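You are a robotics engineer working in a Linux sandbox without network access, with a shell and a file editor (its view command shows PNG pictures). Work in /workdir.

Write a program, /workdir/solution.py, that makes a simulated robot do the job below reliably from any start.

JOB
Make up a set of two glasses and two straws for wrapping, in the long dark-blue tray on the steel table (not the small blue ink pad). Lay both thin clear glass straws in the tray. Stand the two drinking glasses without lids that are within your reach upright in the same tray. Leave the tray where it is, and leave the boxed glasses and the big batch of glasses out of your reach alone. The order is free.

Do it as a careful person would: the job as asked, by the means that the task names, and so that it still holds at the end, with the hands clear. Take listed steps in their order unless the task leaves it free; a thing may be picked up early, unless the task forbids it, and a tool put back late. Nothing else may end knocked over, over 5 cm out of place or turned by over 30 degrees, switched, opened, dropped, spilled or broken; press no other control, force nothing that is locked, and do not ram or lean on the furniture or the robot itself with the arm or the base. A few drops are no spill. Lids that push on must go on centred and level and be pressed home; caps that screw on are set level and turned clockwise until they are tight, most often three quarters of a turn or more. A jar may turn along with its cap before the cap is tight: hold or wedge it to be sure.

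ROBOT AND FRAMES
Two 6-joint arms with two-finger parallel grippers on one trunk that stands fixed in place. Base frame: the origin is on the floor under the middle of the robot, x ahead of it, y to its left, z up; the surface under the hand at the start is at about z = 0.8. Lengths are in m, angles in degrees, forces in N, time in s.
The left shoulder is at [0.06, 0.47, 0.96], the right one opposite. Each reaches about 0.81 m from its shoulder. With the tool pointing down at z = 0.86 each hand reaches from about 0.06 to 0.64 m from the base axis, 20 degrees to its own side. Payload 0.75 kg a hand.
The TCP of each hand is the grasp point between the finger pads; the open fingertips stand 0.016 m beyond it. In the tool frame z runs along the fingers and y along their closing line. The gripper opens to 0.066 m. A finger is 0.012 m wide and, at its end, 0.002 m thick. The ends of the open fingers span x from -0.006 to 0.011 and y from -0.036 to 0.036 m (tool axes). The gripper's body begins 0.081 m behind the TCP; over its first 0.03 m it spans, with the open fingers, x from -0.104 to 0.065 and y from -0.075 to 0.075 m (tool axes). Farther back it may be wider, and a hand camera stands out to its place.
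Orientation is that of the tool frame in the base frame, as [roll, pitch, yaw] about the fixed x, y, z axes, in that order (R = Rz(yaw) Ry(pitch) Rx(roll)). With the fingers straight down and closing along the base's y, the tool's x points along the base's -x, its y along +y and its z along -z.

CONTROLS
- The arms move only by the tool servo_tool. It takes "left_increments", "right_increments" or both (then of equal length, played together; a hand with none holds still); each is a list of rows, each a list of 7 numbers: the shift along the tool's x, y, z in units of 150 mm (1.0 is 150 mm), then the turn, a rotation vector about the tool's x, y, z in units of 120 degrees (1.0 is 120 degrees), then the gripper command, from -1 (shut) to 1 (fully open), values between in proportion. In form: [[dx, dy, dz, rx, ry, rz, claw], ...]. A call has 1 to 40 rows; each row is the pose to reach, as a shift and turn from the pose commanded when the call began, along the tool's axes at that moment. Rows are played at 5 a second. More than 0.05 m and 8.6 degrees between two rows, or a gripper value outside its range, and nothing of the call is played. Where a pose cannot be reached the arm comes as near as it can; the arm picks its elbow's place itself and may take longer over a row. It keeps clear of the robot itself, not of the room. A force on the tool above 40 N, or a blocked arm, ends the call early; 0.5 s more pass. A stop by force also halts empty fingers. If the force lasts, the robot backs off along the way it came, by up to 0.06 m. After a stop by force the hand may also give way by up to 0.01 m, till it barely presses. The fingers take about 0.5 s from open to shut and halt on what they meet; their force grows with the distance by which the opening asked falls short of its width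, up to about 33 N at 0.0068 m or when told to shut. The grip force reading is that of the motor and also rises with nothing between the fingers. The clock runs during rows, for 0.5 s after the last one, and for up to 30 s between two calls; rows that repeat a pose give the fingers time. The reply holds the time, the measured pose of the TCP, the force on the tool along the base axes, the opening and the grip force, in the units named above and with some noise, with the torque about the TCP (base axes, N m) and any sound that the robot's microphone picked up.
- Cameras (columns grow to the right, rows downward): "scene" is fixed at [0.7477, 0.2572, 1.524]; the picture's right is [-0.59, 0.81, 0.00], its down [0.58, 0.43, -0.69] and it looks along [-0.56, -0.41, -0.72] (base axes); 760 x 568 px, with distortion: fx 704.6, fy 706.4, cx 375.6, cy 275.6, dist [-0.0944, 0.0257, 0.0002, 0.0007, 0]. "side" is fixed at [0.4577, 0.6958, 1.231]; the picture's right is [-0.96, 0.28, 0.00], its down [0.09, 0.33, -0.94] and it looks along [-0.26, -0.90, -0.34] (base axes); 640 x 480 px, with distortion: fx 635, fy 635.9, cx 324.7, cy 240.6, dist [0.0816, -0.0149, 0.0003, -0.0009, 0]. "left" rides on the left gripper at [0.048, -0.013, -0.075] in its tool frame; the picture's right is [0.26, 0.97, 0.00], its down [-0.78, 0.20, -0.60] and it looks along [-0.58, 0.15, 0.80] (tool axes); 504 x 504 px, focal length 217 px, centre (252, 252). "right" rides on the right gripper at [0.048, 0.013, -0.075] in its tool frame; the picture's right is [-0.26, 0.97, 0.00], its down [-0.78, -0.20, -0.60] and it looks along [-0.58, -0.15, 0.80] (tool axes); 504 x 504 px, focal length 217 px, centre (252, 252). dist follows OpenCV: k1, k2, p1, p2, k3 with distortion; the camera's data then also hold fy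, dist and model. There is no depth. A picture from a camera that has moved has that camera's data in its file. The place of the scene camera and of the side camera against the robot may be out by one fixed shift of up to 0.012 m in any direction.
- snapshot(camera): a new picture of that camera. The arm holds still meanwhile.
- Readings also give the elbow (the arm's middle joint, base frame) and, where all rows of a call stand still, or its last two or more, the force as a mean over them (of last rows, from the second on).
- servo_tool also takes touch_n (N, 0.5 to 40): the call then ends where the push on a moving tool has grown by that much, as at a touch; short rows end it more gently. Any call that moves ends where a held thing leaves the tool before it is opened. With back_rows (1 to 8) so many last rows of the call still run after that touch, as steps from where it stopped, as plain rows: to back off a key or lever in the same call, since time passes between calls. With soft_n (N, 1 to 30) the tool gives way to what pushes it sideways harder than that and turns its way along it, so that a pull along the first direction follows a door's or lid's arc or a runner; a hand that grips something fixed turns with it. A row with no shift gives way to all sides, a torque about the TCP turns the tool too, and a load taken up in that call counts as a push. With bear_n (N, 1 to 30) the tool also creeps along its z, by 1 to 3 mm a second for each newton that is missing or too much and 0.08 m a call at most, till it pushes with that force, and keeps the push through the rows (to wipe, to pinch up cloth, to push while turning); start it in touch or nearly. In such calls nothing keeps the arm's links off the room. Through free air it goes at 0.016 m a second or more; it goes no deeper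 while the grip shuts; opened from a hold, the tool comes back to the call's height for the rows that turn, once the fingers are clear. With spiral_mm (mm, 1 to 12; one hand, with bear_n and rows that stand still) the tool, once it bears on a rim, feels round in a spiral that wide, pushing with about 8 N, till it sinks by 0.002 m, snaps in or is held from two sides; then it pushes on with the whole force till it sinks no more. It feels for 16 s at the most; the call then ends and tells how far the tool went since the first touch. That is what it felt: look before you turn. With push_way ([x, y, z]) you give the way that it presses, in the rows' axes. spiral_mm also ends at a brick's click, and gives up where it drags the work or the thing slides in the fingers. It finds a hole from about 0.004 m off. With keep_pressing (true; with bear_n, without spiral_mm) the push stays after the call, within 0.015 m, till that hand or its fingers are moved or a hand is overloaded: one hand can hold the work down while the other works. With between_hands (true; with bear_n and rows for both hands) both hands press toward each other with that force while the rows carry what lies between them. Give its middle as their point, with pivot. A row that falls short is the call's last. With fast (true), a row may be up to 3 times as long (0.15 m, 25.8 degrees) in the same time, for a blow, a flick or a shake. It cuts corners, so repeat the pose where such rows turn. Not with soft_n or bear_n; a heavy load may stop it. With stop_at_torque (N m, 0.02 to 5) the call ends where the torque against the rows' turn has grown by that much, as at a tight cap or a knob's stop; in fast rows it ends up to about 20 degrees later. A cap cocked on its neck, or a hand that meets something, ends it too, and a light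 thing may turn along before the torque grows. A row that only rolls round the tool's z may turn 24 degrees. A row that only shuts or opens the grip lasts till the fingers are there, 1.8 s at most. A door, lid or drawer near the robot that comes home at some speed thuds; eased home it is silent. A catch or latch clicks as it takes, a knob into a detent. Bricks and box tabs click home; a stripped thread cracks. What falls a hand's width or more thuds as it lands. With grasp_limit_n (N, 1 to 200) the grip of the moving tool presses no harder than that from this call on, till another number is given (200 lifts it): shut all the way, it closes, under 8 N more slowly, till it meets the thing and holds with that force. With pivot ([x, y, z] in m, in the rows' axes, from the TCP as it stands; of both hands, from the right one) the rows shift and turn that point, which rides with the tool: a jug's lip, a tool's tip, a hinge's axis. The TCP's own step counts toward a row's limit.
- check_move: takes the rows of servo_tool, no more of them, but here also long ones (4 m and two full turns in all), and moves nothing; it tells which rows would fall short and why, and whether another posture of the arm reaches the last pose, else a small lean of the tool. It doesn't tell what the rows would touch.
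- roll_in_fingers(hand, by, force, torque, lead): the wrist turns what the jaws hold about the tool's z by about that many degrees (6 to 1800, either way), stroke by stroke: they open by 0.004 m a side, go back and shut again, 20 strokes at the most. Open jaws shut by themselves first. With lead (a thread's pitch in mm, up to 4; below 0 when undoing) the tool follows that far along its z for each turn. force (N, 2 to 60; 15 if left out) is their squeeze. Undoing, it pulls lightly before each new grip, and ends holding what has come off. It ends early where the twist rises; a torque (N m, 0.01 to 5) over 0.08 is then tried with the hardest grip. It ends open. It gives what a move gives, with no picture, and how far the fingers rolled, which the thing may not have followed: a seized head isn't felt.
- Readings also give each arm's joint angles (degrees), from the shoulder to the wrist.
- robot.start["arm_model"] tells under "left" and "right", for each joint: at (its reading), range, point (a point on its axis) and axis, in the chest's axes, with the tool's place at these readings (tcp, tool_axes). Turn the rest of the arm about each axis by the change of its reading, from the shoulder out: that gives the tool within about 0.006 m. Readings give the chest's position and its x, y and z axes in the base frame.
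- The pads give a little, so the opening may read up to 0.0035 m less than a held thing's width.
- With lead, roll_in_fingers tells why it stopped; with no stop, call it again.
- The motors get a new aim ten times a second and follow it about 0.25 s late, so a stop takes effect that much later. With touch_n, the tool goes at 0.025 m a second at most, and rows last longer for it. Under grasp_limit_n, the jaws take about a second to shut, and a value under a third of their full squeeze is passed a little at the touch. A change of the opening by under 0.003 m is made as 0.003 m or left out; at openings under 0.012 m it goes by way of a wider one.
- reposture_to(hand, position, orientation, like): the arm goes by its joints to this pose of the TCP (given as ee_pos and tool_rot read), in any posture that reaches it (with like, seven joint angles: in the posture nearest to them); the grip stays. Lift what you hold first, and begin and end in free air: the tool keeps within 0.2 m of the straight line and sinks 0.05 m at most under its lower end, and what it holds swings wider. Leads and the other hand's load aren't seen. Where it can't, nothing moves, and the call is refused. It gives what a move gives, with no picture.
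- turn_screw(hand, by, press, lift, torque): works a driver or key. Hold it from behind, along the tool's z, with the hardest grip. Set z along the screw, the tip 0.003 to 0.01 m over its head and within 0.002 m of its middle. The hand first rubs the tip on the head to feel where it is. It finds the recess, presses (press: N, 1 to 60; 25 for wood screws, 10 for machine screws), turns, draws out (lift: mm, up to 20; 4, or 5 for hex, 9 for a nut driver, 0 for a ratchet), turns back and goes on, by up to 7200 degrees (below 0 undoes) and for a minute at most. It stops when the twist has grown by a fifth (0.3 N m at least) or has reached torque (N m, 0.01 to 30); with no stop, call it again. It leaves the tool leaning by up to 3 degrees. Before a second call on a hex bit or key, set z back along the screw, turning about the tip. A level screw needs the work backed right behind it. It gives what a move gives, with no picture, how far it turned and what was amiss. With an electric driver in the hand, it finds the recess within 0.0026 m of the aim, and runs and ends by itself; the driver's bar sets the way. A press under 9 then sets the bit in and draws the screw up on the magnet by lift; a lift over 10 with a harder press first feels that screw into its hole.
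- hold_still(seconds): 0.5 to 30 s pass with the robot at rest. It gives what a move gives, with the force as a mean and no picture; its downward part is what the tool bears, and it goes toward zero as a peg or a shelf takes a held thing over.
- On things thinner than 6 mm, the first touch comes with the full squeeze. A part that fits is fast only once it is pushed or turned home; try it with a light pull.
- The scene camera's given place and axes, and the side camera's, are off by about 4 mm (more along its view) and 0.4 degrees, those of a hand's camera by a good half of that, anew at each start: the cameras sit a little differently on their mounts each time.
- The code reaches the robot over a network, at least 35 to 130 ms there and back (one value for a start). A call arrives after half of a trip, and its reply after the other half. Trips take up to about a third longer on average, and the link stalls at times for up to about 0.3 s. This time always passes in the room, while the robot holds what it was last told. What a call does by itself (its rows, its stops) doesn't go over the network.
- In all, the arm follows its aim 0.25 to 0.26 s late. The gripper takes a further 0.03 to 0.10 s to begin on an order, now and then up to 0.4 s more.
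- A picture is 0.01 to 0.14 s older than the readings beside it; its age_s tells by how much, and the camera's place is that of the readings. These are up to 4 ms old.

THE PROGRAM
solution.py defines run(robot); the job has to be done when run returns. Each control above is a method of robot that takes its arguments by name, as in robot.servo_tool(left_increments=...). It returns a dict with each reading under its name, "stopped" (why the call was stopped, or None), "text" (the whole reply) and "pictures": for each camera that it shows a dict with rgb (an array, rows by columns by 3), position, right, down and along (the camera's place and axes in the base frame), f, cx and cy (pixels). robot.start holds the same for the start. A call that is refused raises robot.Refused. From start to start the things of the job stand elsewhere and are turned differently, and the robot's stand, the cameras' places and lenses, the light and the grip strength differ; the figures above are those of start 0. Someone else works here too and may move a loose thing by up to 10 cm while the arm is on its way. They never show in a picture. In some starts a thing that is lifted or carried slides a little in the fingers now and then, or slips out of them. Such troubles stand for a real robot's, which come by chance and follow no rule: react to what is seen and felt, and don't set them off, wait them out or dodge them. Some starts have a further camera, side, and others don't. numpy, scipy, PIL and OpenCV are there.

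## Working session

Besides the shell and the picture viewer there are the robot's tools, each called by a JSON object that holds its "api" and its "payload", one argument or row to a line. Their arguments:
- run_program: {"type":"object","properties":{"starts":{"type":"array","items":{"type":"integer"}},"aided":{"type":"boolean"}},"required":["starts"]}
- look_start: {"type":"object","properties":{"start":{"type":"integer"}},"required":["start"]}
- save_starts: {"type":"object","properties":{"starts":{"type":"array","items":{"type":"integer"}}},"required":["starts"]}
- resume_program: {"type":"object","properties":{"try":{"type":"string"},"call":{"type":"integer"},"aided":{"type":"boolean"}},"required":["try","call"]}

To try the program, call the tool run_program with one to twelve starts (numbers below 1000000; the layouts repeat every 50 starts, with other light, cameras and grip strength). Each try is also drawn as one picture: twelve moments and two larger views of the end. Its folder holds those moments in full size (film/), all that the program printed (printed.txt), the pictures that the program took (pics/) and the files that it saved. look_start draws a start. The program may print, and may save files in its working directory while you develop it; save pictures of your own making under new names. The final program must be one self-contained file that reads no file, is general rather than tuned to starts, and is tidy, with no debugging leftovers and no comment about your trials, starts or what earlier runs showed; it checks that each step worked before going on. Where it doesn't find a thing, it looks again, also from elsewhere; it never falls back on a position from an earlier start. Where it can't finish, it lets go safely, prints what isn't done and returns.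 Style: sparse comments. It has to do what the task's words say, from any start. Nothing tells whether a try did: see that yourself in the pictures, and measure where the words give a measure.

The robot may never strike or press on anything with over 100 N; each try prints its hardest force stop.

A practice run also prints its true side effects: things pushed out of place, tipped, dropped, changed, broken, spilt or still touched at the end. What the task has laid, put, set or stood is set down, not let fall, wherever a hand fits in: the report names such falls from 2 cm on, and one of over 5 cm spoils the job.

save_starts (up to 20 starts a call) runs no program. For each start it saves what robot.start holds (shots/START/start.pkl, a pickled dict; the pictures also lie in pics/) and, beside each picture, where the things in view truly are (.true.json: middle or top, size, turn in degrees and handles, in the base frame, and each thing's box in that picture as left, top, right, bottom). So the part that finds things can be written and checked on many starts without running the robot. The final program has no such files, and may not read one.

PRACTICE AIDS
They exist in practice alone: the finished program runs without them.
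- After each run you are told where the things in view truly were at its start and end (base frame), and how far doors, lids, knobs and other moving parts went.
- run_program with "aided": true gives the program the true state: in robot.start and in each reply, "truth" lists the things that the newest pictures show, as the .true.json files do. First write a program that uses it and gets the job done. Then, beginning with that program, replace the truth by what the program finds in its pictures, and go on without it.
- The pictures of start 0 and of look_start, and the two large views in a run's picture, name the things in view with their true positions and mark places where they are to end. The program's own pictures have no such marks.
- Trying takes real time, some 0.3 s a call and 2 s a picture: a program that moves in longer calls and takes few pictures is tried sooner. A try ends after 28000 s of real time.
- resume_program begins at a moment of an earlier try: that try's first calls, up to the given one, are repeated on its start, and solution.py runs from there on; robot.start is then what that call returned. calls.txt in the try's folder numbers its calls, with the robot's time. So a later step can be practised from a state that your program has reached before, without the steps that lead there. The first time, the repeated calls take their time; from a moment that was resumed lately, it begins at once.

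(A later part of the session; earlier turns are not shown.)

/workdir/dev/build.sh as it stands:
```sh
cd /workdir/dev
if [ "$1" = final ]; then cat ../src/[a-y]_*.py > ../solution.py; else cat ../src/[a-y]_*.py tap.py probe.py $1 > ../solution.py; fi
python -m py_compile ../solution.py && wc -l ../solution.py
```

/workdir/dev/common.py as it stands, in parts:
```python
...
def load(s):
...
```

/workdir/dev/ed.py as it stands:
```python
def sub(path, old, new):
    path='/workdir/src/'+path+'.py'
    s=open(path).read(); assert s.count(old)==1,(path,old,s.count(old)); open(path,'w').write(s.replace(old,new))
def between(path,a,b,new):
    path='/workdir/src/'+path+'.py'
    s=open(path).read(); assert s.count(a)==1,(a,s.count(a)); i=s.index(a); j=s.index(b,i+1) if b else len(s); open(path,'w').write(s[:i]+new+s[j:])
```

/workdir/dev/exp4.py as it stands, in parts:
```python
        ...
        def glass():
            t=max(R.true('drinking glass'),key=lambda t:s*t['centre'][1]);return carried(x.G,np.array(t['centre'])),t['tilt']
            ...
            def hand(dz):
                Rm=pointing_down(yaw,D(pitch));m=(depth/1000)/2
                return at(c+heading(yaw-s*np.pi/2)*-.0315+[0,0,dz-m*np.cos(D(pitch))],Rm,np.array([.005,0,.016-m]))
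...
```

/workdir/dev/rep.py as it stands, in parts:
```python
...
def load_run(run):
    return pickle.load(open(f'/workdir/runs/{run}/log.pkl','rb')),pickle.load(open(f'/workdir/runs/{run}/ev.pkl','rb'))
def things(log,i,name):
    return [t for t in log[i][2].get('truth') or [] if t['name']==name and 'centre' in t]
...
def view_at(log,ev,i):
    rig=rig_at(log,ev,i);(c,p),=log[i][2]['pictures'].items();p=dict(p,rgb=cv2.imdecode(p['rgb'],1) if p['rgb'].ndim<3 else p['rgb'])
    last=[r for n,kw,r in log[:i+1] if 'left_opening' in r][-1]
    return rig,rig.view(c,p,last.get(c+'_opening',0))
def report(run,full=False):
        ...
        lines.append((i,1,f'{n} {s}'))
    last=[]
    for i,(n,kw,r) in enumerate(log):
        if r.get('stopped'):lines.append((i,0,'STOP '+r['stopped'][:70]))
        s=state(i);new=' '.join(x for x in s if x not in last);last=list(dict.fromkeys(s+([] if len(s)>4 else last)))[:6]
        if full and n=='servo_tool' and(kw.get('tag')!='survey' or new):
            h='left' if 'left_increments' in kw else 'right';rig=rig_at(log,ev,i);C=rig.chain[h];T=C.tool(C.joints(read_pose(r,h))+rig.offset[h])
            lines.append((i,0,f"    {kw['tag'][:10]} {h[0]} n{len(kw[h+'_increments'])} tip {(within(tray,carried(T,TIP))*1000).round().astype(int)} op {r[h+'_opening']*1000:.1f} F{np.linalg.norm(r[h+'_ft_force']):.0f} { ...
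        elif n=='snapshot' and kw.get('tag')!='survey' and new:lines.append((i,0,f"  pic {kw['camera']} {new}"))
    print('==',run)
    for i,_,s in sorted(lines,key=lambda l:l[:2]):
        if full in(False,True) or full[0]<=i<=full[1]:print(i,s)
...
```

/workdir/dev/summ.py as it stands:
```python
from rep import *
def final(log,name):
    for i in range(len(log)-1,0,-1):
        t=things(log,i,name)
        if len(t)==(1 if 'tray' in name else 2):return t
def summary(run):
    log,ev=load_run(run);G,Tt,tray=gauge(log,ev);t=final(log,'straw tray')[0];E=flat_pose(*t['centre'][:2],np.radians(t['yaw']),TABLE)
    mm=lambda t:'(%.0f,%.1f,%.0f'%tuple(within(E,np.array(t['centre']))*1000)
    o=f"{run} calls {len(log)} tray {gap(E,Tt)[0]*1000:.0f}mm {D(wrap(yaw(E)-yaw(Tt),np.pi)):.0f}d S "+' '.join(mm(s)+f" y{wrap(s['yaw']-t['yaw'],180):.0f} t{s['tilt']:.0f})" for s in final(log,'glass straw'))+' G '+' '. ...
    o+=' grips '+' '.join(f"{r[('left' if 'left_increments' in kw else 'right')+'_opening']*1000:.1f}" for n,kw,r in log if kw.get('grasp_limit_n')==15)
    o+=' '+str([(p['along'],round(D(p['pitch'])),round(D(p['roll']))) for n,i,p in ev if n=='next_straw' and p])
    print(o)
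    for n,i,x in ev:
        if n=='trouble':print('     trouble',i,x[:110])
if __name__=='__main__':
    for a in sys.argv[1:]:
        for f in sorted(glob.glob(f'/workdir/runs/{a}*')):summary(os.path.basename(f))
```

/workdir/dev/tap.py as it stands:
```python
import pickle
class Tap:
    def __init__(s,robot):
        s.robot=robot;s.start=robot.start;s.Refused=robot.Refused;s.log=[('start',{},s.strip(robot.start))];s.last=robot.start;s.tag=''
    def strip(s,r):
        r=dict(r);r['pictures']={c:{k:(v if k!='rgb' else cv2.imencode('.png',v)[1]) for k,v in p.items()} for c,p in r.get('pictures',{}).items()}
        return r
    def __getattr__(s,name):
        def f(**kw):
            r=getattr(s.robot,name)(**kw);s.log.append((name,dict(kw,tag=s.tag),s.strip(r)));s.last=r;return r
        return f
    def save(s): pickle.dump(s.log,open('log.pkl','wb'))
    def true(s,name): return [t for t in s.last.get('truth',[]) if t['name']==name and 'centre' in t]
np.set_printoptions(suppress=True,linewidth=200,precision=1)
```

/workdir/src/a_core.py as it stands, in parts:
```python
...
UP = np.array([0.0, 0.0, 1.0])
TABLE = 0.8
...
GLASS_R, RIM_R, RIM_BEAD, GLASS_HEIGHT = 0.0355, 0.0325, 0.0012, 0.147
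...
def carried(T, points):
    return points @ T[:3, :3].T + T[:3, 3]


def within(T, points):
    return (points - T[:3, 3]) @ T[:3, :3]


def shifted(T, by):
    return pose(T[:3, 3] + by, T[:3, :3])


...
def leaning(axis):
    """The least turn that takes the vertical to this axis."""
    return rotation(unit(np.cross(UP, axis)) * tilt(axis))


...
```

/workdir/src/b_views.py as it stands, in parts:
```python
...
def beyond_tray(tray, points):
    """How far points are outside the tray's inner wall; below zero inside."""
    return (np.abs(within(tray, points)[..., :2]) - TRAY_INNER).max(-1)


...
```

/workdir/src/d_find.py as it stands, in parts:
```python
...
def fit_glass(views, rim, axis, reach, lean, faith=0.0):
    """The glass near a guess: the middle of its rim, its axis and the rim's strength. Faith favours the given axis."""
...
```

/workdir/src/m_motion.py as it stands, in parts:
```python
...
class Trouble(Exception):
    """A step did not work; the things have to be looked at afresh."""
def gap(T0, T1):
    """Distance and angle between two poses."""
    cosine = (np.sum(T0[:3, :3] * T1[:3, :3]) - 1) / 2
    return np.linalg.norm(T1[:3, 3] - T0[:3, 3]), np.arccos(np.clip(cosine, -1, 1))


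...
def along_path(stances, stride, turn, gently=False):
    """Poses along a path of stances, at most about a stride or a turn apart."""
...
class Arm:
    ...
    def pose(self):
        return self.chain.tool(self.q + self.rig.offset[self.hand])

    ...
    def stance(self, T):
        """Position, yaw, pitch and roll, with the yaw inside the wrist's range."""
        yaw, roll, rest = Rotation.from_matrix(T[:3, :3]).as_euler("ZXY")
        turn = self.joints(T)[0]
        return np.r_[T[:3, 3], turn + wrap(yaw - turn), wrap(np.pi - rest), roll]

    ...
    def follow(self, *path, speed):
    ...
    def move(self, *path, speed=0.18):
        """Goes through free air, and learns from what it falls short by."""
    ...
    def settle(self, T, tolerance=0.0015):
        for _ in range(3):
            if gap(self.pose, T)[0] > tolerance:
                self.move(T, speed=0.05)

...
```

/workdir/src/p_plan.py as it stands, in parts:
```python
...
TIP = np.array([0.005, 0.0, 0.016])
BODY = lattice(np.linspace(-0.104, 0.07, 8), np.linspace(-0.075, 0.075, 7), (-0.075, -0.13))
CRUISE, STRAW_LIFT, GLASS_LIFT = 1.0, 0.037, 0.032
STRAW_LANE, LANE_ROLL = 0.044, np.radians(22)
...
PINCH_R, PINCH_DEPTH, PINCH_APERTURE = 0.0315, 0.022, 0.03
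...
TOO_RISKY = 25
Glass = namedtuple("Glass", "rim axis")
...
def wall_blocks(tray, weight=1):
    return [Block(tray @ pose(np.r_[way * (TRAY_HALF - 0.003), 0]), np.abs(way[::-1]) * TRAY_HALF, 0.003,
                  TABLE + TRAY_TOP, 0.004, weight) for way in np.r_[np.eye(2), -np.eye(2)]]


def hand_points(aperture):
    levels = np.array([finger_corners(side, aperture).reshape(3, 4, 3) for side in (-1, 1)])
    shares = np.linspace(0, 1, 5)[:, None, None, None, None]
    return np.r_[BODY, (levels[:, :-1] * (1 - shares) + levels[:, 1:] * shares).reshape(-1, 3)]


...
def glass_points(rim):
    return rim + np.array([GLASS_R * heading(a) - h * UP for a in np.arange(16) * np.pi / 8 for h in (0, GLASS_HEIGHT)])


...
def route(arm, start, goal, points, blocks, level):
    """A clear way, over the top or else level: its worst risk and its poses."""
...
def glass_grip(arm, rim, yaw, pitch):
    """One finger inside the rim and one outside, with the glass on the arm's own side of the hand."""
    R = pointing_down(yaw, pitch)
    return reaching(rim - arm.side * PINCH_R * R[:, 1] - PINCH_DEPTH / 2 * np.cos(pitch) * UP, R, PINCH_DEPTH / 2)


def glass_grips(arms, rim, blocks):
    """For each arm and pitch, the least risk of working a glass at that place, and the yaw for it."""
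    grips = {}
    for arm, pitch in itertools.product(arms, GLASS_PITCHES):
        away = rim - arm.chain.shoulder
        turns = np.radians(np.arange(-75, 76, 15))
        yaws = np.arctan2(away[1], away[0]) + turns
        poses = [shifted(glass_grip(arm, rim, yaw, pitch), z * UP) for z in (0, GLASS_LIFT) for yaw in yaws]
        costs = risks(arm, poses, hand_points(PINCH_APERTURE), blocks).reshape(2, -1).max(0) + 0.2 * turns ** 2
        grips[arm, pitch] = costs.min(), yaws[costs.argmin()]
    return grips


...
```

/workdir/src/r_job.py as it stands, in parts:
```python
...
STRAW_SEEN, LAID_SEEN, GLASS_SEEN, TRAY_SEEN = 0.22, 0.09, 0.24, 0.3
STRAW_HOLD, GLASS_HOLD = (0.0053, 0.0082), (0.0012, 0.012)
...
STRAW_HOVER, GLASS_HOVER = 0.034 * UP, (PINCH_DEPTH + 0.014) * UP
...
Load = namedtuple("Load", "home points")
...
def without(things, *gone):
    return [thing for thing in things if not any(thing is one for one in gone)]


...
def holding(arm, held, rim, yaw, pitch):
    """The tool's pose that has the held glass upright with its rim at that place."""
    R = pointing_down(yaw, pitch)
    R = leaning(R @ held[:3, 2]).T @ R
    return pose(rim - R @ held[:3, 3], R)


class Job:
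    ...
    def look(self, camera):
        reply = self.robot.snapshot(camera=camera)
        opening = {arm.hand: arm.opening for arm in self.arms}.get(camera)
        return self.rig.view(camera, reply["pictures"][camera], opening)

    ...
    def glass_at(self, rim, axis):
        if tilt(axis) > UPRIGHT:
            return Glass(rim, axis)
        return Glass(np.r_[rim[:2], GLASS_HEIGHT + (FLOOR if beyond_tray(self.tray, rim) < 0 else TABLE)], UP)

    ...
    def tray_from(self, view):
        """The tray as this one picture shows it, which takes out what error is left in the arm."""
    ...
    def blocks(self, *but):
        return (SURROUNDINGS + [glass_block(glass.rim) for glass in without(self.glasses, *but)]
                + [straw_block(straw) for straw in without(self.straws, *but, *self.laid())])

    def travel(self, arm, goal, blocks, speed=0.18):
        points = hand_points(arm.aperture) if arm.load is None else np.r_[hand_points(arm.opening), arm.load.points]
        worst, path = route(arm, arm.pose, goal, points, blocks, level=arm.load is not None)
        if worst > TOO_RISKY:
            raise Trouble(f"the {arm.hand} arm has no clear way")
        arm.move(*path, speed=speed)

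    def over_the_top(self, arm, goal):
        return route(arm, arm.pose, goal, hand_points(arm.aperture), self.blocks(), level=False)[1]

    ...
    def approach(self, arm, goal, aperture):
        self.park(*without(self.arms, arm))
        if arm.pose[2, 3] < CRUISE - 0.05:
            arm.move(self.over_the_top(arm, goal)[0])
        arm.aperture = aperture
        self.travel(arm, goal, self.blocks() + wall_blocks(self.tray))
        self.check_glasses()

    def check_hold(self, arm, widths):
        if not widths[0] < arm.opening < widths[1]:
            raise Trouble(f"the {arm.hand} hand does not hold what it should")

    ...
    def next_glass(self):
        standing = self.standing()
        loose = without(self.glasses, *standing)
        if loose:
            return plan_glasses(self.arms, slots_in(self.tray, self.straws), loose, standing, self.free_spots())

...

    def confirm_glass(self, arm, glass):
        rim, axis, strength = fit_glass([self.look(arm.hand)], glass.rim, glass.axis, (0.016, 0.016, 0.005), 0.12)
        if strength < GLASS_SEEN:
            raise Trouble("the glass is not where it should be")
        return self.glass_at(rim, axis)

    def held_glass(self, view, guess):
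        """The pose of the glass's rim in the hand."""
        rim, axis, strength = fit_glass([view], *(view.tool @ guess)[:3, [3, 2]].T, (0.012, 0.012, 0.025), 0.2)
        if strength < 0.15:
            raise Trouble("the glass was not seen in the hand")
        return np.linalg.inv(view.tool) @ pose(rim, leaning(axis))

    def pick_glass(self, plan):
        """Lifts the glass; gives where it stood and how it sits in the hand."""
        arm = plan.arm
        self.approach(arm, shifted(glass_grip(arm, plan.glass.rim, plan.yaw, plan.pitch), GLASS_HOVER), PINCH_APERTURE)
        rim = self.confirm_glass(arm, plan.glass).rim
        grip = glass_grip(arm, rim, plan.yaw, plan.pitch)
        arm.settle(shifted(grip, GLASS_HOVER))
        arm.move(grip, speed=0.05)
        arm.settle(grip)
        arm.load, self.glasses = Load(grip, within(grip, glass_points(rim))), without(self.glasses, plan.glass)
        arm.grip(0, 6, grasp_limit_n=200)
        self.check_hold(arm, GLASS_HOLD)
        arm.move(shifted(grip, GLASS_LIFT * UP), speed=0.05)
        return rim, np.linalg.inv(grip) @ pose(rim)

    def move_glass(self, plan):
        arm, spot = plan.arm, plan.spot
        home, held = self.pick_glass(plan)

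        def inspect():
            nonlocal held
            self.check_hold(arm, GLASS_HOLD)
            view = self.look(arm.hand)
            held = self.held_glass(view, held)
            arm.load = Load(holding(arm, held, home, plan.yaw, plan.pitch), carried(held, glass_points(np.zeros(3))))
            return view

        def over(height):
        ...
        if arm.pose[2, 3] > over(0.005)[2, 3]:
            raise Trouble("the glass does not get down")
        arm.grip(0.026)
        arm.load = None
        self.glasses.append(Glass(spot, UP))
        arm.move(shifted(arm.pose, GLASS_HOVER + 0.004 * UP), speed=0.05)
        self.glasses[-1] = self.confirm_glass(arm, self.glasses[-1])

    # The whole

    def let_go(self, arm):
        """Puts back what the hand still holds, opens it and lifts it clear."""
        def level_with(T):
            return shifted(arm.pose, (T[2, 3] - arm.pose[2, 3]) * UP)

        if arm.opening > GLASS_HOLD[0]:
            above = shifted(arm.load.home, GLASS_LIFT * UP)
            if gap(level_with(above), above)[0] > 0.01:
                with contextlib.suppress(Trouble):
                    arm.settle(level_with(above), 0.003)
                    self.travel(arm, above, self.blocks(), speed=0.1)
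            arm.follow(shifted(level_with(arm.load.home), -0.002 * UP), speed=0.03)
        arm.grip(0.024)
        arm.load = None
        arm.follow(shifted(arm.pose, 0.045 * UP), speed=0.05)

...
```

```bash
cd /workdir/dev; python - <<'EOF'
from ed import *
sub('p_plan',"CRUISE, STRAW_LIFT, GLASS_LIFT = 1.0, 0.037, 0.032","CRUISE, STRAW_LIFT, GLASS_LIFT, OVER_WALL = 1.0, 0.037, 0.026, 0.04")
sub('p_plan',"for z in (0, GLASS_LIFT) for yaw","for z in (0, OVER_WALL) for yaw")
between('r_job','    def travel(self','    def over_the_top','''    def way(self, arm, start, goal, blocks):
        points = hand_points(arm.aperture) if arm.load is None else np.r_[hand_points(arm.opening), arm.load.points]
        worst, path = route(arm, start, goal, points, blocks, level=arm.load is not None)
        if worst > TOO_RISKY:
            raise Trouble(f"the {arm.hand} arm has no clear way")
        return path

    def travel(self, arm, goal, blocks, speed=0.18):
        arm.move(*self.way(arm, arm.pose, goal, blocks), speed=speed)

''')
between('r_job','    def confirm_glass(','    # The whole','''    def confirm_glass(self, arm, glass):
        """Where the rim is; from above, the glass's lean shows too poorly to be measured anew."""
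        rim, axis, strength = fit_glass([self.look(arm.hand)], *glass, (0.016, 0.016, 0.005), 0.02)
        if strength < GLASS_SEEN:
            raise Trouble("the glass is not where it should be")
        return self.glass_at(rim, glass.axis)

    def held_glass(self, view, guess):
        """The pose of the glass's rim in the hand."""
        rim, axis, strength = fit_glass([view], *(view.tool @ guess)[:3, [3, 2]].T, (0.012, 0.012, 0.025), 0.25, 0.03)
        if strength < 0.15:
            raise Trouble("the glass was not seen in the hand")
        return np.linalg.inv(view.tool) @ pose(rim, leaning(axis))

    def pick_glass(self, plan):
        """Lifts the glass; gives where it stood and how it sits in the hand."""
        arm = plan.arm
        self.approach(arm, shifted(glass_grip(arm, plan.glass.rim, plan.yaw, plan.pitch), GLASS_HOVER), PINCH_APERTURE)
        rim = self.confirm_glass(arm, plan.glass).rim
        grip = glass_grip(arm, rim, plan.yaw, plan.pitch)
        arm.settle(shifted(grip, GLASS_HOVER))
        arm.move(grip, speed=0.05)
        arm.settle(grip)
        arm.load, self.glasses = Load(grip, within(grip, glass_points(rim))), without(self.glasses, plan.glass)
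        arm.grip(0, 6, grasp_limit_n=200)
        self.check_hold(arm, GLASS_HOLD)
        arm.move(shifted(grip, GLASS_LIFT * UP), speed=0.05)
        return rim, np.linalg.inv(grip) @ pose(rim)

    def carry_to_tray(self, arm, goal):
        """Takes a load toward a goal, as far as it stays clear of the tray."""
        stances = [arm.stance(T) for T in (arm.pose, *self.way(arm, arm.pose, goal, self.blocks()))]
        clear = list(itertools.takewhile(lambda T: beyond_tray(self.tray, carried(T, arm.load.points)).min() > 0.02,
                                         along_path(stances, 0.01, 0.05)))
        if clear:
            arm.move(*clear, speed=0.12)

    def carry_over_wall(self, arm, goal):
        raised = shifted(arm.pose, (TABLE + OVER_WALL - carried(arm.pose, arm.load.points)[:, 2].min()) * UP)
        arm.move(raised, *self.way(arm, raised, goal, self.blocks() + wall_blocks(self.tray)), speed=0.16)

    def move_glass(self, plan):
        arm, spot = plan.arm, plan.spot
        home, held = self.pick_glass(plan)

        def inspect(least_depth):
            nonlocal held
            self.check_hold(arm, GLASS_HOLD)
            view = self.look(arm.hand)
            held = self.held_glass(view, held)
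            arm.load = Load(holding(arm, held, home, plan.yaw, plan.pitch), carried(held, glass_points(np.zeros(3))))
            if -within(held, TIP)[2] < least_depth:
                raise Trouble("the glass has slid in the fingers")
            return view

        def over(height):
            return holding(arm, held, spot + height * UP, plan.spot_yaw, plan.pitch)

        inspect(PINCH_DEPTH / 2)
        arm.settle(shifted(arm.load.home, GLASS_LIFT * UP), 0.004)
        self.carry_to_tray(arm, over(GLASS_LIFT))
        height = GLASS_LIFT
        if gap(arm.pose, over(height))[0] > 0.015:
            inspect(PINCH_DEPTH / 2)
            height = OVER_WALL + TABLE + GLASS_HEIGHT - spot[2]
            self.carry_over_wall(arm, over(height))
        for height, next_height in ((height, 0.012), (0.012, -0.004)):
            view = inspect(-np.inf)
            if beyond_tray(self.tray, plan.spot) < 0:
                spot = carried(self.tray_from(view), within(self.tray, plan.spot))
            arm.settle(over(height))
            arm.follow(over(next_height), speed=0.035)
        if arm.pose[2, 3] > over(0.005)[2, 3]:
            raise Trouble("the glass does not get down")
        arm.grip(0.026)
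        arm.load = None
        self.glasses.append(Glass(spot, UP))
        arm.move(shifted(arm.pose, GLASS_HOVER + 0.004 * UP), speed=0.05)
        self.glasses[-1] = self.confirm_glass(arm, self.glasses[-1])
        if np.linalg.norm(self.glasses[-1].rim - spot) > 0.01:
            raise Trouble("the glass does not stand as it was put")

''')
sub('r_job',"above = shifted(arm.load.home, GLASS_LIFT * UP)\n            if gap","above = shifted(arm.load.home, OVER_WALL * UP)\n            if gap")
EOF
cat > exp8.py <<'EOF'
# dev only: lets a glass go at a chosen point of the crossing, to see how it lands
import os
_cow=Job.carry_over_wall
def _drop(self,arm,goal):
    n=_drop.n=getattr(_drop,'n',0)+1
    seed=int(TAP.start['left_ee_pos'][0]*1e4+TAP.start['right_ee_pos'][1]*1e4)%997
    rng=np.random.default_rng(seed)
    which=rng.integers(1,3);where=rng.uniform(-.03,.035)
    if n!=which:return _cow(self,arm,goal)
    raised=shifted(arm.pose,(TABLE+OVER_WALL-carried(arm.pose,arm.load.points)[:,2].min())*UP)
    path=[raised,*self.way(arm,raised,goal,self.blocks()+wall_blocks(self.tray))]
    poses=along_path([arm.stance(T) for T in(arm.pose,*path)],.005,.05);mid=arm.load.points.mean(0)
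    k=next((k for k,T in enumerate(poses) if beyond_tray(self.tray,carried(T,mid))<where),len(poses)-1)
    arm.move(*poses[:k+1],speed=.16);print('drop',which,round(where*1000))
    arm.grip(.010,3);arm.load=None;arm.grip(.024,2);arm.lost=True;arm.follow(shifted(arm.pose,.03*UP),speed=.05)
    raise Trouble('dropped')
Job.carry_over_wall=_drop
def _ns(self,*a):return None
def _work(self):
    self.move_glass(self.next_glass());self.move_glass(self.next_glass());self.move_glass(self.next_glass())
ROUNDS=1
EOF
sh build.sh exp8.py
```

```text
1642 ../solution.py
```

{"api": "run_program", "payload": {
  "starts": [31,32,33,34,35,36,37,38],
  "aided": true
}}

```text
start 31: the program ran to its end; ended at 283 s after 159 calls; force stops 0; side effects: glass tipped; picture: runs/027_start31/film.png
truly, at the start (base frame, m): glass straw middle [0.398, 0.045, 0.804], turned 87.0 degrees; straw tray top [0.531, 0.066, 0.803], turned 97.0 degrees; glass straw middle [0.341, 0.073, 0.804], turned -72.0 degrees; drinking glass middle [0.421, 0.256, 0.874], turned 97.0 degrees; drinking glass middle [0.311, -0.113, 0.874], turned 170.0 degrees; sponge middle [0.38, -0.23, 0.816]; spray bottle trigger middle [0.537, -0.284, 1.025], turned to -0.0 degrees (shut 0.0, open 20.0); spray bottle middle [0.55, -0.25, 0.935], turned 70.0 degrees; straw tray middle [0.531, 0.066, 0.811], turned 97.0 degrees; ink pad middle [0.44, 0.38, 0.808], turned -90.0 degrees; reject tray middle [0.705, -0.095, 0.815], turned -90.0 degrees; long sample box flap middle [0.762, -0.125, 0.998], turned to 150.1 degrees (shut 0.0, open 190.0); kitchen scale tare button middle [0.564, 0.355, 0.819], slid to -0.0 (shut 0.0, open 0.002); rubber stamp middle [0.45, 0.51, 0.837], turned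 -85.0 degrees
truly, at the end (base frame, m): glass straw middle [0.492, 0.057, 0.808], turned 97.0 degrees; straw tray top [0.534, 0.064, 0.803], turned 97.0 degrees; glass straw middle [0.579, 0.07, 0.808], turned -83.0 degrees; drinking glass middle [0.75, 0.267, 0.835], turned 62.0 degrees; drinking glass middle [0.541, 0.029, 0.878], turned -170.0 degrees; spray bottle trigger middle [0.537, -0.284, 1.025], turned to -0.0 degrees (shut 0.0, open 20.0); ink pad middle [0.44, 0.38, 0.808], turned -90.0 degrees; rubber stamp middle [0.45, 0.51, 0.837], turned -85.0 degrees; sponge middle [0.38, -0.23, 0.816]; packing slip middle [0.36, 0.65, 0.8], its own corners [[0.327, 0.705, 0.8], [0.319, 0.6, 0.8], [0.393, 0.595, 0.8], [0.401, 0.7, 0.8]], 100% lying open; spray bottle middle [0.55, -0.25, 0.935], turned 70.0 degrees; kitchen scale tare button middle [0.564, 0.355, 0.819], slid to -0.0 (shut 0.0, open 0.002)
truly, parts that move: spray bottle trigger turns from 0 (shut) to 20 (open) degrees: -0 at the start, -0 to -0 on the way, -0 at the end; long sample box flap turns from 0 (shut) to 190 (open) degrees: 150.1 at the start, 150.1 to 150.1 on the way, 150.1 at the end; kitchen scale tare button slides from 0 (shut) to 2 (open) mm: -0 at the start, -0 to -0 on the way, -0 at the end; short sample box flap turns from 0 (shut) to 190 (open) degrees: 112 at the start, 112 to 112 on the way, 112 at the end
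drop 2 -13
Looking afresh: dropped.
Not done: 0 straws and 1 glasses are not in the tray.

start 32: the program ran to its end; ended at 276 s after 160 calls; force stops 0; side effects: none; picture: runs/027_start32/film.png
truly, at the start (base frame, m): glass straw middle [0.253, -0.002, 0.804], turned -91.0 degrees; straw tray top [0.42, 0.03, 0.803], turned -90.0 degrees; glass straw middle [0.293, 0.047, 0.804], turned 90.0 degrees; drinking glass middle [0.372, 0.21, 0.874], turned 177.0 degrees; drinking glass middle [0.302, -0.17, 0.874], turned -157.0 degrees; ink pad middle [0.39, 0.33, 0.808], turned -90.0 degrees; kitchen scale tare button middle [0.514, 0.305, 0.819], slid to -0.0 (shut 0.0, open 0.002); straw tray middle [0.42, 0.03, 0.811], turned -90.0 degrees; rubber stamp middle [0.4, 0.46, 0.837], turned -85.0 degrees; sponge middle [0.33, -0.28, 0.816]; spray bottle trigger middle [0.487, -0.334, 1.025], turned to -0.0 degrees (shut 0.0, open 20.0); kitchen scale middle [0.6, 0.36, 0.809], turned -90.0 degrees; spray bottle middle [0.5, -0.3, 0.935], turned 70.0 degrees; black plastic lid middle [0.598, 0.512, 0.882], turned 54.0 degrees; black plastic lid middle [0.599, 0.512, 0.849], turned -133.0 degrees; black plastic lid middle [0.598, 0.512, 0.816], turned -92.0 degrees
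truly, at the end (base frame, m): glass straw middle [0.377, 0.029, 0.808], turned -89.0 degrees; straw tray top [0.418, 0.033, 0.803], turned -90.0 degrees; glass straw middle [0.461, 0.03, 0.808], turned 94.0 degrees; drinking glass middle [0.407, 0.108, 0.882], turned 151.0 degrees; drinking glass middle [0.422, -0.025, 0.878], turned -140.0 degrees; spray bottle trigger middle [0.487, -0.334, 1.025], turned to -0.0 degrees (shut 0.0, open 20.0); ink pad middle [0.39, 0.33, 0.808], turned -90.0 degrees; sponge middle [0.33, -0.28, 0.816]; spray bottle middle [0.5, -0.3, 0.935], turned 70.0 degrees
truly, parts that move: kitchen scale tare button slides from 0 (shut) to 2 (open) mm: -0 at the start, -0 to -0 on the way, -0 at the end; spray bottle trigger turns from 0 (shut) to 20 (open) degrees: -0 at the start, -0 to -0 on the way, -0 at the end; long sample box flap turns from 0 (shut) to 190 (open) degrees: 150.1 at the start, 150.1 to 150.1 on the way, 150.1 at the end
drop 2 -25
Looking afresh: dropped.
Not done: 0 straws and 1 glasses are not in the tray.

start 33: the program ran to its end; ended at 330 s after 193 calls; force stops 0; side effects: drinking glass was let fall 3 cm into its place; picture: runs/027_start33/film.png
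truly, at the start (base frame, m): glass straw middle [0.233, 0.033, 0.804], turned -107.0 degrees; straw tray top [0.476, 0.111, 0.803], turned 73.0 degrees; glass straw middle [0.304, 0.086, 0.804], turned 100.0 degrees; drinking glass middle [0.315, 0.276, 0.874], turned -91.0 degrees; drinking glass middle [0.333, -0.129, 0.874], turned 60.0 degrees; sponge middle [0.33, -0.23, 0.816]; spray bottle trigger middle [0.487, -0.285, 1.025], turned to -0.0 degrees (shut 0.0, open 20.0); spray bottle middle [0.5, -0.25, 0.935], turned 70.0 degrees; straw tray middle [0.476, 0.111, 0.811], turned 73.0 degrees; ink pad middle [0.39, 0.38, 0.808], turned -90.0 degrees; kitchen scale tare button middle [0.514, 0.355, 0.819], slid to -0.0 (shut 0.0, open 0.002); rubber stamp middle [0.4, 0.51, 0.837], turned -85.0 degrees; long sample box flap middle [0.712, -0.125, 0.998], turned to 150.1 degrees (shut 0.0, open 190.0); reject tray middle [0.655, -0.095, 0.815], turned -90.0 degrees
truly, at the end (base frame, m): glass straw middle [0.425, 0.123, 0.808], turned -106.0 degrees; straw tray top [0.475, 0.111, 0.803], turned 73.0 degrees; glass straw middle [0.517, 0.095, 0.808], turned 72.0 degrees; drinking glass middle [0.489, 0.165, 0.878], turned -105.0 degrees; drinking glass middle [0.441, 0.04, 0.881], turned 39.0 degrees; spray bottle trigger middle [0.487, -0.285, 1.025], turned to -0.0 degrees (shut 0.0, open 20.0); ink pad middle [0.39, 0.38, 0.808], turned -90.0 degrees; rubber stamp middle [0.4, 0.51, 0.837], turned -85.0 degrees; sponge middle [0.33, -0.23, 0.816]; spray bottle middle [0.5, -0.25, 0.935], turned 70.0 degrees; packing slip middle [0.31, 0.65, 0.8], its own corners [[0.277, 0.705, 0.8], [0.27, 0.6, 0.8], [0.343, 0.595, 0.8], [0.351, 0.7, 0.8]],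 100% lying open; kitchen scale tare button middle [0.514, 0.355, 0.819], slid to -0.0 (shut 0.0, open 0.002)
truly, parts that move: spray bottle trigger turns from 0 (shut) to 20 (open) degrees: -0 at the start, -0 to -0 on the way, -0 at the end; kitchen scale tare button slides from 0 (shut) to 2 (open) mm: -0 at the start, -0 to -0 on the way, -0 at the end; long sample box flap turns from 0 (shut) to 190 (open) degrees: 150.1 at the start, 150.1 to 150.1 on the way, 150.1 at the end; short sample box flap turns from 0 (shut) to 190 (open) degrees: 112 at the start, 112 to 112 on the way, 112 at the end
drop 2 -25
Looking afresh: dropped.
Not done: 0 straws and 1 glasses are not in the tray.

start 34: the program ran to its end; ended at 270 s after 161 calls; force stops 0; side effects: glass tipped; picture: runs/027_start34/film.png
truly, at the start (base frame, m): glass straw middle [0.252, -0.017, 0.804], turned -72.0 degrees; straw tray top [0.42, 0.03, 0.803], turned -90.0 degrees; glass straw middle [0.31, 0.03, 0.804], turned -90.0 degrees; drinking glass middle [0.242, 0.217, 0.874], turned -23.0 degrees; drinking glass middle [0.366, -0.149, 0.874], turned 112.0 degrees; straw tray middle [0.42, 0.03, 0.811], turned -90.0 degrees; sponge middle [0.33, -0.28, 0.816]; spray bottle middle [0.5, -0.3, 0.935], turned 70.0 degrees; ink pad middle [0.39, 0.33, 0.808], turned -90.0 degrees; kitchen scale tare button middle [0.514, 0.305, 0.819], slid to -0.0 (shut 0.0, open 0.002); rubber stamp middle [0.4, 0.46, 0.837], turned -85.0 degrees; reject tray middle [0.655, -0.145, 0.815], turned -90.0 degrees; kitchen scale middle [0.6, 0.36, 0.809], turned -90.0 degrees; long sample box flap middle [0.712, -0.175, 0.998], turned to 150.1 degrees (shut 0.0, open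 190.0); black plastic lid middle [0.598, 0.512, 0.882], turned 54.0 degrees; black plastic lid middle [0.599, 0.512, 0.849], turned -133.0 degrees
truly, at the end (base frame, m): glass straw middle [0.466, 0.028, 0.808], turned -90.0 degrees; straw tray top [0.42, 0.028, 0.803], turned -90.0 degrees; glass straw middle [0.367, 0.032, 0.808], turned -90.0 degrees; drinking glass middle [0.423, 0.074, 0.878], turned -48.0 degrees; drinking glass middle [0.581, 0.002, 0.834], turned -27.0 degrees; spray bottle trigger middle [0.487, -0.335, 1.025], turned to -0.0 degrees (shut 0.0, open 20.0); rubber stamp middle [0.4, 0.46, 0.837], turned -85.0 degrees; sponge middle [0.33, -0.28, 0.816]; ink pad middle [0.39, 0.33, 0.808], turned -90.0 degrees; spray bottle middle [0.5, -0.3, 0.935], turned 70.0 degrees; packing slip middle [0.31, 0.6, 0.8], its own corners [[0.277, 0.655, 0.8], [0.27, 0.55, 0.8], [0.343, 0.545, 0.8], [0.351, 0.65, 0.8]], 100% lying open; kitchen scale tare button middle [0.514, 0.305, 0.819], slid to -0.0 (shut 0.0, open 0.002); black plastic lid middle [0.598, 0.512, 0.882], turned 54.0 degrees
truly, parts that move: kitchen scale tare button slides from 0 (shut) to 2 (open) mm: -0 at the start, -0 to -0 on the way, -0 at the end; long sample box flap turns from 0 (shut) to 190 (open) degrees: 150.1 at the start, 150.1 to 150.1 on the way, 150.1 at the end; spray bottle trigger turns from 0 (shut) to 20 (open) degrees: -0 at the start, -0 to -0 on the way, -0 at the end
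drop 2 3
Looking afresh: dropped.
Not done: 0 straws and 1 glasses are not in the tray.

start 35: the program ran to its end; ended at 286 s after 163 calls; force stops 0; side effects: glass tipped; picture: runs/027_start35/film.png
truly, at the start (base frame, m): glass straw middle [0.296, 0.052, 0.804], turned -73.0 degrees; straw tray top [0.51, 0.028, 0.803], turned 110.0 degrees; glass straw middle [0.36, 0.03, 0.804], turned -90.0 degrees; drinking glass middle [0.306, 0.231, 0.874], turned 4.0 degrees; drinking glass middle [0.32, -0.158, 0.874], turned 171.0 degrees; sponge middle [0.38, -0.28, 0.816]; ink pad middle [0.44, 0.33, 0.808], turned -90.0 degrees; straw tray middle [0.51, 0.028, 0.811], turned 110.0 degrees; spray bottle middle [0.55, -0.3, 0.935], turned 70.0 degrees; kitchen scale tare button middle [0.564, 0.305, 0.819], slid to -0.0 (shut 0.0, open 0.002); rubber stamp middle [0.45, 0.46, 0.837], turned -85.0 degrees; reject tray middle [0.705, -0.145, 0.815], turned -90.0 degrees; long sample box flap middle [0.762, -0.175, 0.998], turned to 150.1 degrees (shut 0.0, open 190.0); kitchen scale middle [0.65, 0.36, 0.809], turned -90.0 degrees
truly, at the end (base frame, m): glass straw middle [0.548, 0.04, 0.808], turned -73.0 degrees; straw tray top [0.508, 0.027, 0.803], turned 110.0 degrees; glass straw middle [0.464, 0.013, 0.808], turned -70.0 degrees; drinking glass middle [0.524, -0.027, 0.878], turned 178.0 degrees; spray bottle trigger middle [0.537, -0.334, 1.025], turned to -0.0 degrees (shut 0.0, open 20.0); sponge middle [0.38, -0.28, 0.816]; ink pad middle [0.44, 0.331, 0.808], turned -90.0 degrees; spray bottle middle [0.55, -0.3, 0.935], turned 70.0 degrees
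truly, parts that move: kitchen scale tare button slides from 0 (shut) to 2 (open) mm: -0 at the start, -0 to -0 on the way, -0 at the end; long sample box flap turns from 0 (shut) to 190 (open) degrees: 150.1 at the start, 150.1 to 150.1 on the way, 150.1 at the end; spray bottle trigger turns from 0 (shut) to 20 (open) degrees: -0 at the start, -0 to -0 on the way, -0 at the end; desk lamp switch slides from 0 (shut) to 2 (open) mm: -0 at the start, -0 to -0 on the way, -0 at the end; short sample box flap turns from 0 (shut) to 190 (open) degrees: 112 at the start, 112 to 112 on the way, 112 at the end
drop 2 22
Looking afresh: dropped.
Not done: 0 straws and 1 glasses are not in the tray.

start 36: the program ran to its end; ended at 328 s after 189 calls; force stops 0; side effects: glass tipped; picture: runs/027_start36/film.png
truly, at the start (base frame, m): glass straw middle [0.25, 0.03, 0.804], turned -90.0 degrees; straw tray top [0.457, 0.132, 0.803], turned 138.0 degrees; glass straw middle [0.31, 0.03, 0.804], turned -90.0 degrees; drinking glass middle [0.246, 0.203, 0.874], turned 135.0 degrees; drinking glass middle [0.437, -0.117, 0.874], turned -94.0 degrees; straw tray middle [0.457, 0.132, 0.811], turned 138.0 degrees; sponge middle [0.33, -0.28, 0.816]; spray bottle middle [0.5, -0.3, 0.935], turned 70.0 degrees; spray bottle trigger middle [0.487, -0.335, 1.025], turned to -0.0 degrees (shut 0.0, open 20.0); ink pad middle [0.39, 0.33, 0.808], turned -90.0 degrees; kitchen scale tare button middle [0.514, 0.305, 0.819], slid to -0.0 (shut 0.0, open 0.002); reject tray middle [0.655, -0.145, 0.815], turned -90.0 degrees; long sample box flap middle [0.712, -0.175, 0.998], turned to 150.1 degrees (shut 0.0, open 190.0); rubber stamp middle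 [0.4, 0.46, 0.837], turned -85.0 degrees
truly, at the end (base frame, m): glass straw middle [0.424, 0.096, 0.808], turned -42.0 degrees; straw tray top [0.457, 0.131, 0.803], turned 138.0 degrees; glass straw middle [0.486, 0.164, 0.808], turned -43.0 degrees; drinking glass middle [0.417, 0.165, 0.878], turned 140.0 degrees; drinking glass middle [0.493, 0.145, 0.852], turned -54.0 degrees; spray bottle trigger middle [0.487, -0.335, 1.025], turned to -0.0 degrees (shut 0.0, open 20.0); rubber stamp middle [0.4, 0.46, 0.837], turned -85.0 degrees; sponge middle [0.33, -0.28, 0.816]; ink pad middle [0.39, 0.33, 0.808], turned -90.0 degrees; packing slip middle [0.31, 0.6, 0.8], its own corners [[0.277, 0.655, 0.8], [0.27, 0.55, 0.8], [0.343, 0.545, 0.8], [0.351, 0.65, 0.8]], 100% lying open; spray bottle middle [0.5, -0.3, 0.935], turned 70.0 degrees; black plastic lid middle [0.598, 0.512, 0.882], turned 54.0 degrees
truly, parts that move: spray bottle trigger turns from 0 (shut) to 20 (open) degrees: -0 at the start, -0 to -0 on the way, -0 at the end; kitchen scale tare button slides from 0 (shut) to 2 (open) mm: -0 at the start, -0 to -0 on the way, -0 at the end; long sample box flap turns from 0 (shut) to 190 (open) degrees: 150.1 at the start, 150.1 to 150.1 on the way, 150.1 at the end
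drop 2 -4
Looking afresh: dropped.
Not done: 0 straws and 1 glasses are not in the tray.

start 37: the program ran to its end; ended at 198 s after 107 calls; force stops 0; side effects: none; picture: runs/027_start37/film.png
truly, at the start (base frame, m): glass straw middle [0.271, 0.081, 0.804], turned 86.0 degrees; straw tray top [0.42, 0.08, 0.803], turned -90.0 degrees; glass straw middle [0.306, 0.094, 0.804], turned -86.0 degrees; drinking glass middle [0.429, 0.267, 0.874], turned 179.0 degrees; drinking glass middle [0.404, -0.105, 0.874], turned 67.0 degrees; kitchen scale tare button middle [0.514, 0.355, 0.819], slid to -0.0 (shut 0.0, open 0.002); ink pad middle [0.39, 0.38, 0.808], turned -90.0 degrees; rubber stamp middle [0.4, 0.51, 0.837], turned -85.0 degrees; kitchen scale middle [0.6, 0.41, 0.809], turned -90.0 degrees; straw tray middle [0.42, 0.08, 0.811], turned -90.0 degrees; sponge middle [0.33, -0.23, 0.816]; spray bottle trigger middle [0.487, -0.285, 1.025], turned to -0.0 degrees (shut 0.0, open 20.0); black plastic lid middle [0.599, 0.562, 0.882], turned 54.0 degrees; spray bottle middle [0.5, -0.25, 0.935], turned 70.0 degrees; black plastic lid middle [0.598, 0.562, 0.816], turned -92.0 degrees; black plastic lid middle [0.675, 0.562, 0.882], turned 106.0 degrees
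truly, at the end (base frame, m): glass straw middle [0.34, 0.071, 0.804], turned 85.0 degrees; straw tray top [0.422, 0.079, 0.803], turned -90.0 degrees; glass straw middle [0.377, 0.074, 0.808], turned -90.0 degrees; drinking glass middle [0.429, 0.267, 0.874], turned 179.0 degrees; drinking glass middle [0.404, -0.105, 0.874], turned 67.0 degrees; spray bottle trigger middle [0.487, -0.285, 1.025], turned to -0.0 degrees (shut 0.0, open 20.0); ink pad middle [0.39, 0.38, 0.808], turned -90.0 degrees; rubber stamp middle [0.4, 0.51, 0.837], turned -85.0 degrees; sponge middle [0.33, -0.23, 0.816]; packing slip middle [0.31, 0.65, 0.8], its own corners [[0.277, 0.705, 0.8], [0.27, 0.6, 0.8], [0.343, 0.595, 0.8], [0.351, 0.7, 0.8]], 100% lying open; spray bottle middle [0.5, -0.25, 0.935], turned 70.0 degrees; kitchen scale tare button middle [0.514, 0.355, 0.819], slid to -0.0 (shut 0.0, open 0.002)
truly, parts that move: kitchen scale tare button slides from 0 (shut) to 2 (open) mm: -0 at the start, -0 to -0 on the way, -0 at the end; spray bottle trigger turns from 0 (shut) to 20 (open) degrees: -0 at the start, -0 to -0 on the way, -0 at the end; long sample box flap turns from 0 (shut) to 190 (open) degrees: 150.1 at the start, 150.1 to 150.1 on the way, 150.1 at the end
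Looking afresh: the straw is not where it was.
Not done: 1 straws and 2 glasses are not in the tray.

start 38: the program ran to its end; ended at 281 s after 156 calls; force stops 0; side effects: glass tipped; picture: runs/027_start38/film.png
truly, at the start (base frame, m): glass straw middle [0.242, 0.053, 0.804], turned -67.0 degrees; straw tray top [0.479, -0.015, 0.803], turned 81.0 degrees; glass straw middle [0.31, 0.125, 0.804], turned 93.0 degrees; drinking glass middle [0.392, 0.21, 0.874], turned -143.0 degrees; drinking glass middle [0.301, -0.153, 0.874], turned 151.0 degrees; sponge middle [0.33, -0.28, 0.816]; spray bottle trigger middle [0.487, -0.335, 1.025], turned to -0.0 degrees (shut 0.0, open 20.0); spray bottle middle [0.5, -0.3, 0.935], turned 70.0 degrees; straw tray middle [0.479, -0.015, 0.811], turned 81.0 degrees; ink pad middle [0.39, 0.33, 0.808], turned -90.0 degrees; kitchen scale tare button middle [0.514, 0.305, 0.819], slid to -0.0 (shut 0.0, open 0.002); reject tray middle [0.655, -0.145, 0.815], turned -90.0 degrees; long sample box flap middle [0.712, -0.175, 0.998], turned to 150.1 degrees (shut 0.0, open 190.0); rubber stamp middle [0.4, 0.46, 0.837], turned -85.0 degrees; kitchen scale middle [0.6, 0.36, 0.809], turned -90.0 degrees
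truly, at the end (base frame, m): glass straw middle [0.436, -0.009, 0.808], turned 80.0 degrees; straw tray top [0.48, -0.015, 0.803], turned 81.0 degrees; glass straw middle [0.523, -0.027, 0.808], turned -98.0 degrees; drinking glass middle [0.49, 0.04, 0.878], turned -167.0 degrees; drinking glass middle [0.509, -0.085, 0.853], turned 124.0 degrees; spray bottle trigger middle [0.487, -0.335, 1.025], turned to -0.0 degrees (shut 0.0, open 20.0); rubber stamp middle [0.4, 0.46, 0.837], turned -85.0 degrees; sponge middle [0.33, -0.28, 0.816]; ink pad middle [0.39, 0.33, 0.808], turned -90.0 degrees; spray bottle middle [0.5, -0.3, 0.935], turned 70.0 degrees; packing slip middle [0.31, 0.6, 0.8], its own corners [[0.277, 0.655, 0.8], [0.27, 0.55, 0.8], [0.343, 0.545, 0.8], [0.351, 0.65, 0.8]], 100% lying open; kitchen scale tare button middle [0.514, 0.305, 0.819], slid to -0.0 (shut 0.0, open 0.002); black plastic lid middle [0.598, 0.512, 0.882], turned 54.0 degrees; black plastic lid middle [0.599, 0.512, 0.849], turned -133.0 degrees
truly, parts that move: spray bottle trigger turns from 0 (shut) to 20 (open) degrees: -0 at the start, -0 to -0 on the way, -0 at the end; kitchen scale tare button slides from 0 (shut) to 2 (open) mm: -0 at the start, -0 to -0 on the way, -0 at the end; long sample box flap turns from 0 (shut) to 190 (open) degrees: 150.1 at the start, 150.1 to 150.1 on the way, 150.1 at the end; short sample box flap turns from 0 (shut) to 190 (open) degrees: 112 at the start, 112 to 112 on the way, 112 at the end
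drop 2 -17
Looking afresh: dropped.
Not done: 0 straws and 1 glasses are not in the tray.
```

```bash
cd /workdir/dev; python - <<'EOF' 2>&1 | cut -c1-200
from summ import *
ims=[]
for s in(31,32,33,34,35,36,38,37):
    run=f'027_start{s}';log,ev=load_run(run);i=[i for i,(n,kw,r) in enumerate(log) if n=='snapshot' and kw['camera']=='scene'][-1]
    print(s,[(t['centre'],t.get('tilt')) for t in things(log,i,'drinking glass')])
    im=cv2.imdecode(log[i][2]['pictures']['scene']['rgb'],1)[...,::-1];im=cv2.resize(np.ascontiguousarray(im[168:,80:680]),(480,320));cv2.putText(im,str(s),(5,20),0,.7,(0,255,255),2);ims.append(im)
cv2.imwrite('z.jpg',np.vstack([np.hstack(ims[:4]),np.hstack(ims[4:])]))
EOF
python rep.py 027_start37 | tail -n +8 | cut -c1-150
```

```text
31 [([0.75, 0.267, 0.835], 91), ([0.541, 0.029, 0.878], 0)]
32 [([0.407, 0.108, 0.882], 9), ([0.422, -0.025, 0.878], 0)]
33 [([0.489, 0.165, 0.878], 0), ([0.441, 0.04, 0.881], 8)]
34 [([0.423, 0.074, 0.878], 0), ([0.581, 0.002, 0.834], 91)]
35 [([0.02, 0.663, 0.035], 91), ([0.524, -0.027, 0.878], 0)]
36 [([0.417, 0.165, 0.878], 0), ([0.493, 0.145, 0.852], 79)]
38 [([0.49, 0.04, 0.878], 0), ([0.509, -0.085, 0.853], 77)]
37 [([0.429, 0.267, 0.874], 0), ([0.404, -0.105, 0.874], 0)]
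40 straws_at 0.46 [ -5 149] 0.44 [-24 111]
40 survey s[ -6 149]z4 s[  4 113]z4 g[186  -9]t0 g[-183   15]t0 laid 0 standing 0
40 next_straw cost=1.732 arm=left straw=[  4 113] along=-0.03 pitch=10 roll=-12 aperture=0.032 lane=1 facing=-1
42 fit_glass str 0.62 err [ 0 -3  0] t1.7/0 guess [0 1 0] t0.0/0
42 fit_glass str 0.63 err [ 1 -1 -1] t0.3/0 guess [-1 -2  0] t0.0/0
43 refit_straw confirm_straw str 0.37 share 0.73 err [-7 -1 -0.2] guess err [-10 -1 0.5]
47 refit_straw confirm_straw str 0.36 share 0.73 err [-8 -1 -0.2] guess err [-10 -1 -0.2]
55 fit 1 learn=False share 0.37 d[ 0 -3]
55 tray_from [ 0 -3] 0.1
55 refit_straw held_along str 0.31 share 0.73 err [5 -1 0.6] guess err [-11 -2 0.1]
66 straws_in_tray 0.21 [-2 42] 0.00 [ 0 44]
66 next_straw cost=0.528 arm=left straw=[ -6 149] along=-0.05 pitch=0 roll=0 aperture=0.032 lane=-1 facing=-1
69 fit_glass str 0.54 err [ 0 -3  1] t1.8/0 guess [0 1 0] t0.0/0
69 fit_glass str 0.63 err [ 1 -1  0] t0.3/0 guess [-1 -2  0] t0.0/0
70 refit_straw confirm_straw str 0.02 share 0.37 err [111 55 -4.7] guess err [-1 69 -1.3]
70 trouble the straw is not where it was
107 find_glasses 0.44 [-183   16] 0.42 [186  -8]
107 fit_glass str 0.56 err [-2 -1  1] t0.3/0 guess [ 0 -2 -2] t0.0/0
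107 fit_glass str 0.57 err [ 0  1 -1] t0.3/0 guess [ 1  1 -2] t0.0/0
107 straws_in_tray 0.27 [-6 41] -0.00 [-5 33]
107 straws_at 0.48 [ 2 78]
107 straws_at 0.35 [-23  84]
107 leaning_straw 0.00 [-23  84]
107 leaning_straw 0.00 [-4 79]
107 survey s[-6 41]z8 s[-4 79]z4 g[-184   14]t0 g[186  -9]t0 laid 1 standing 0
```

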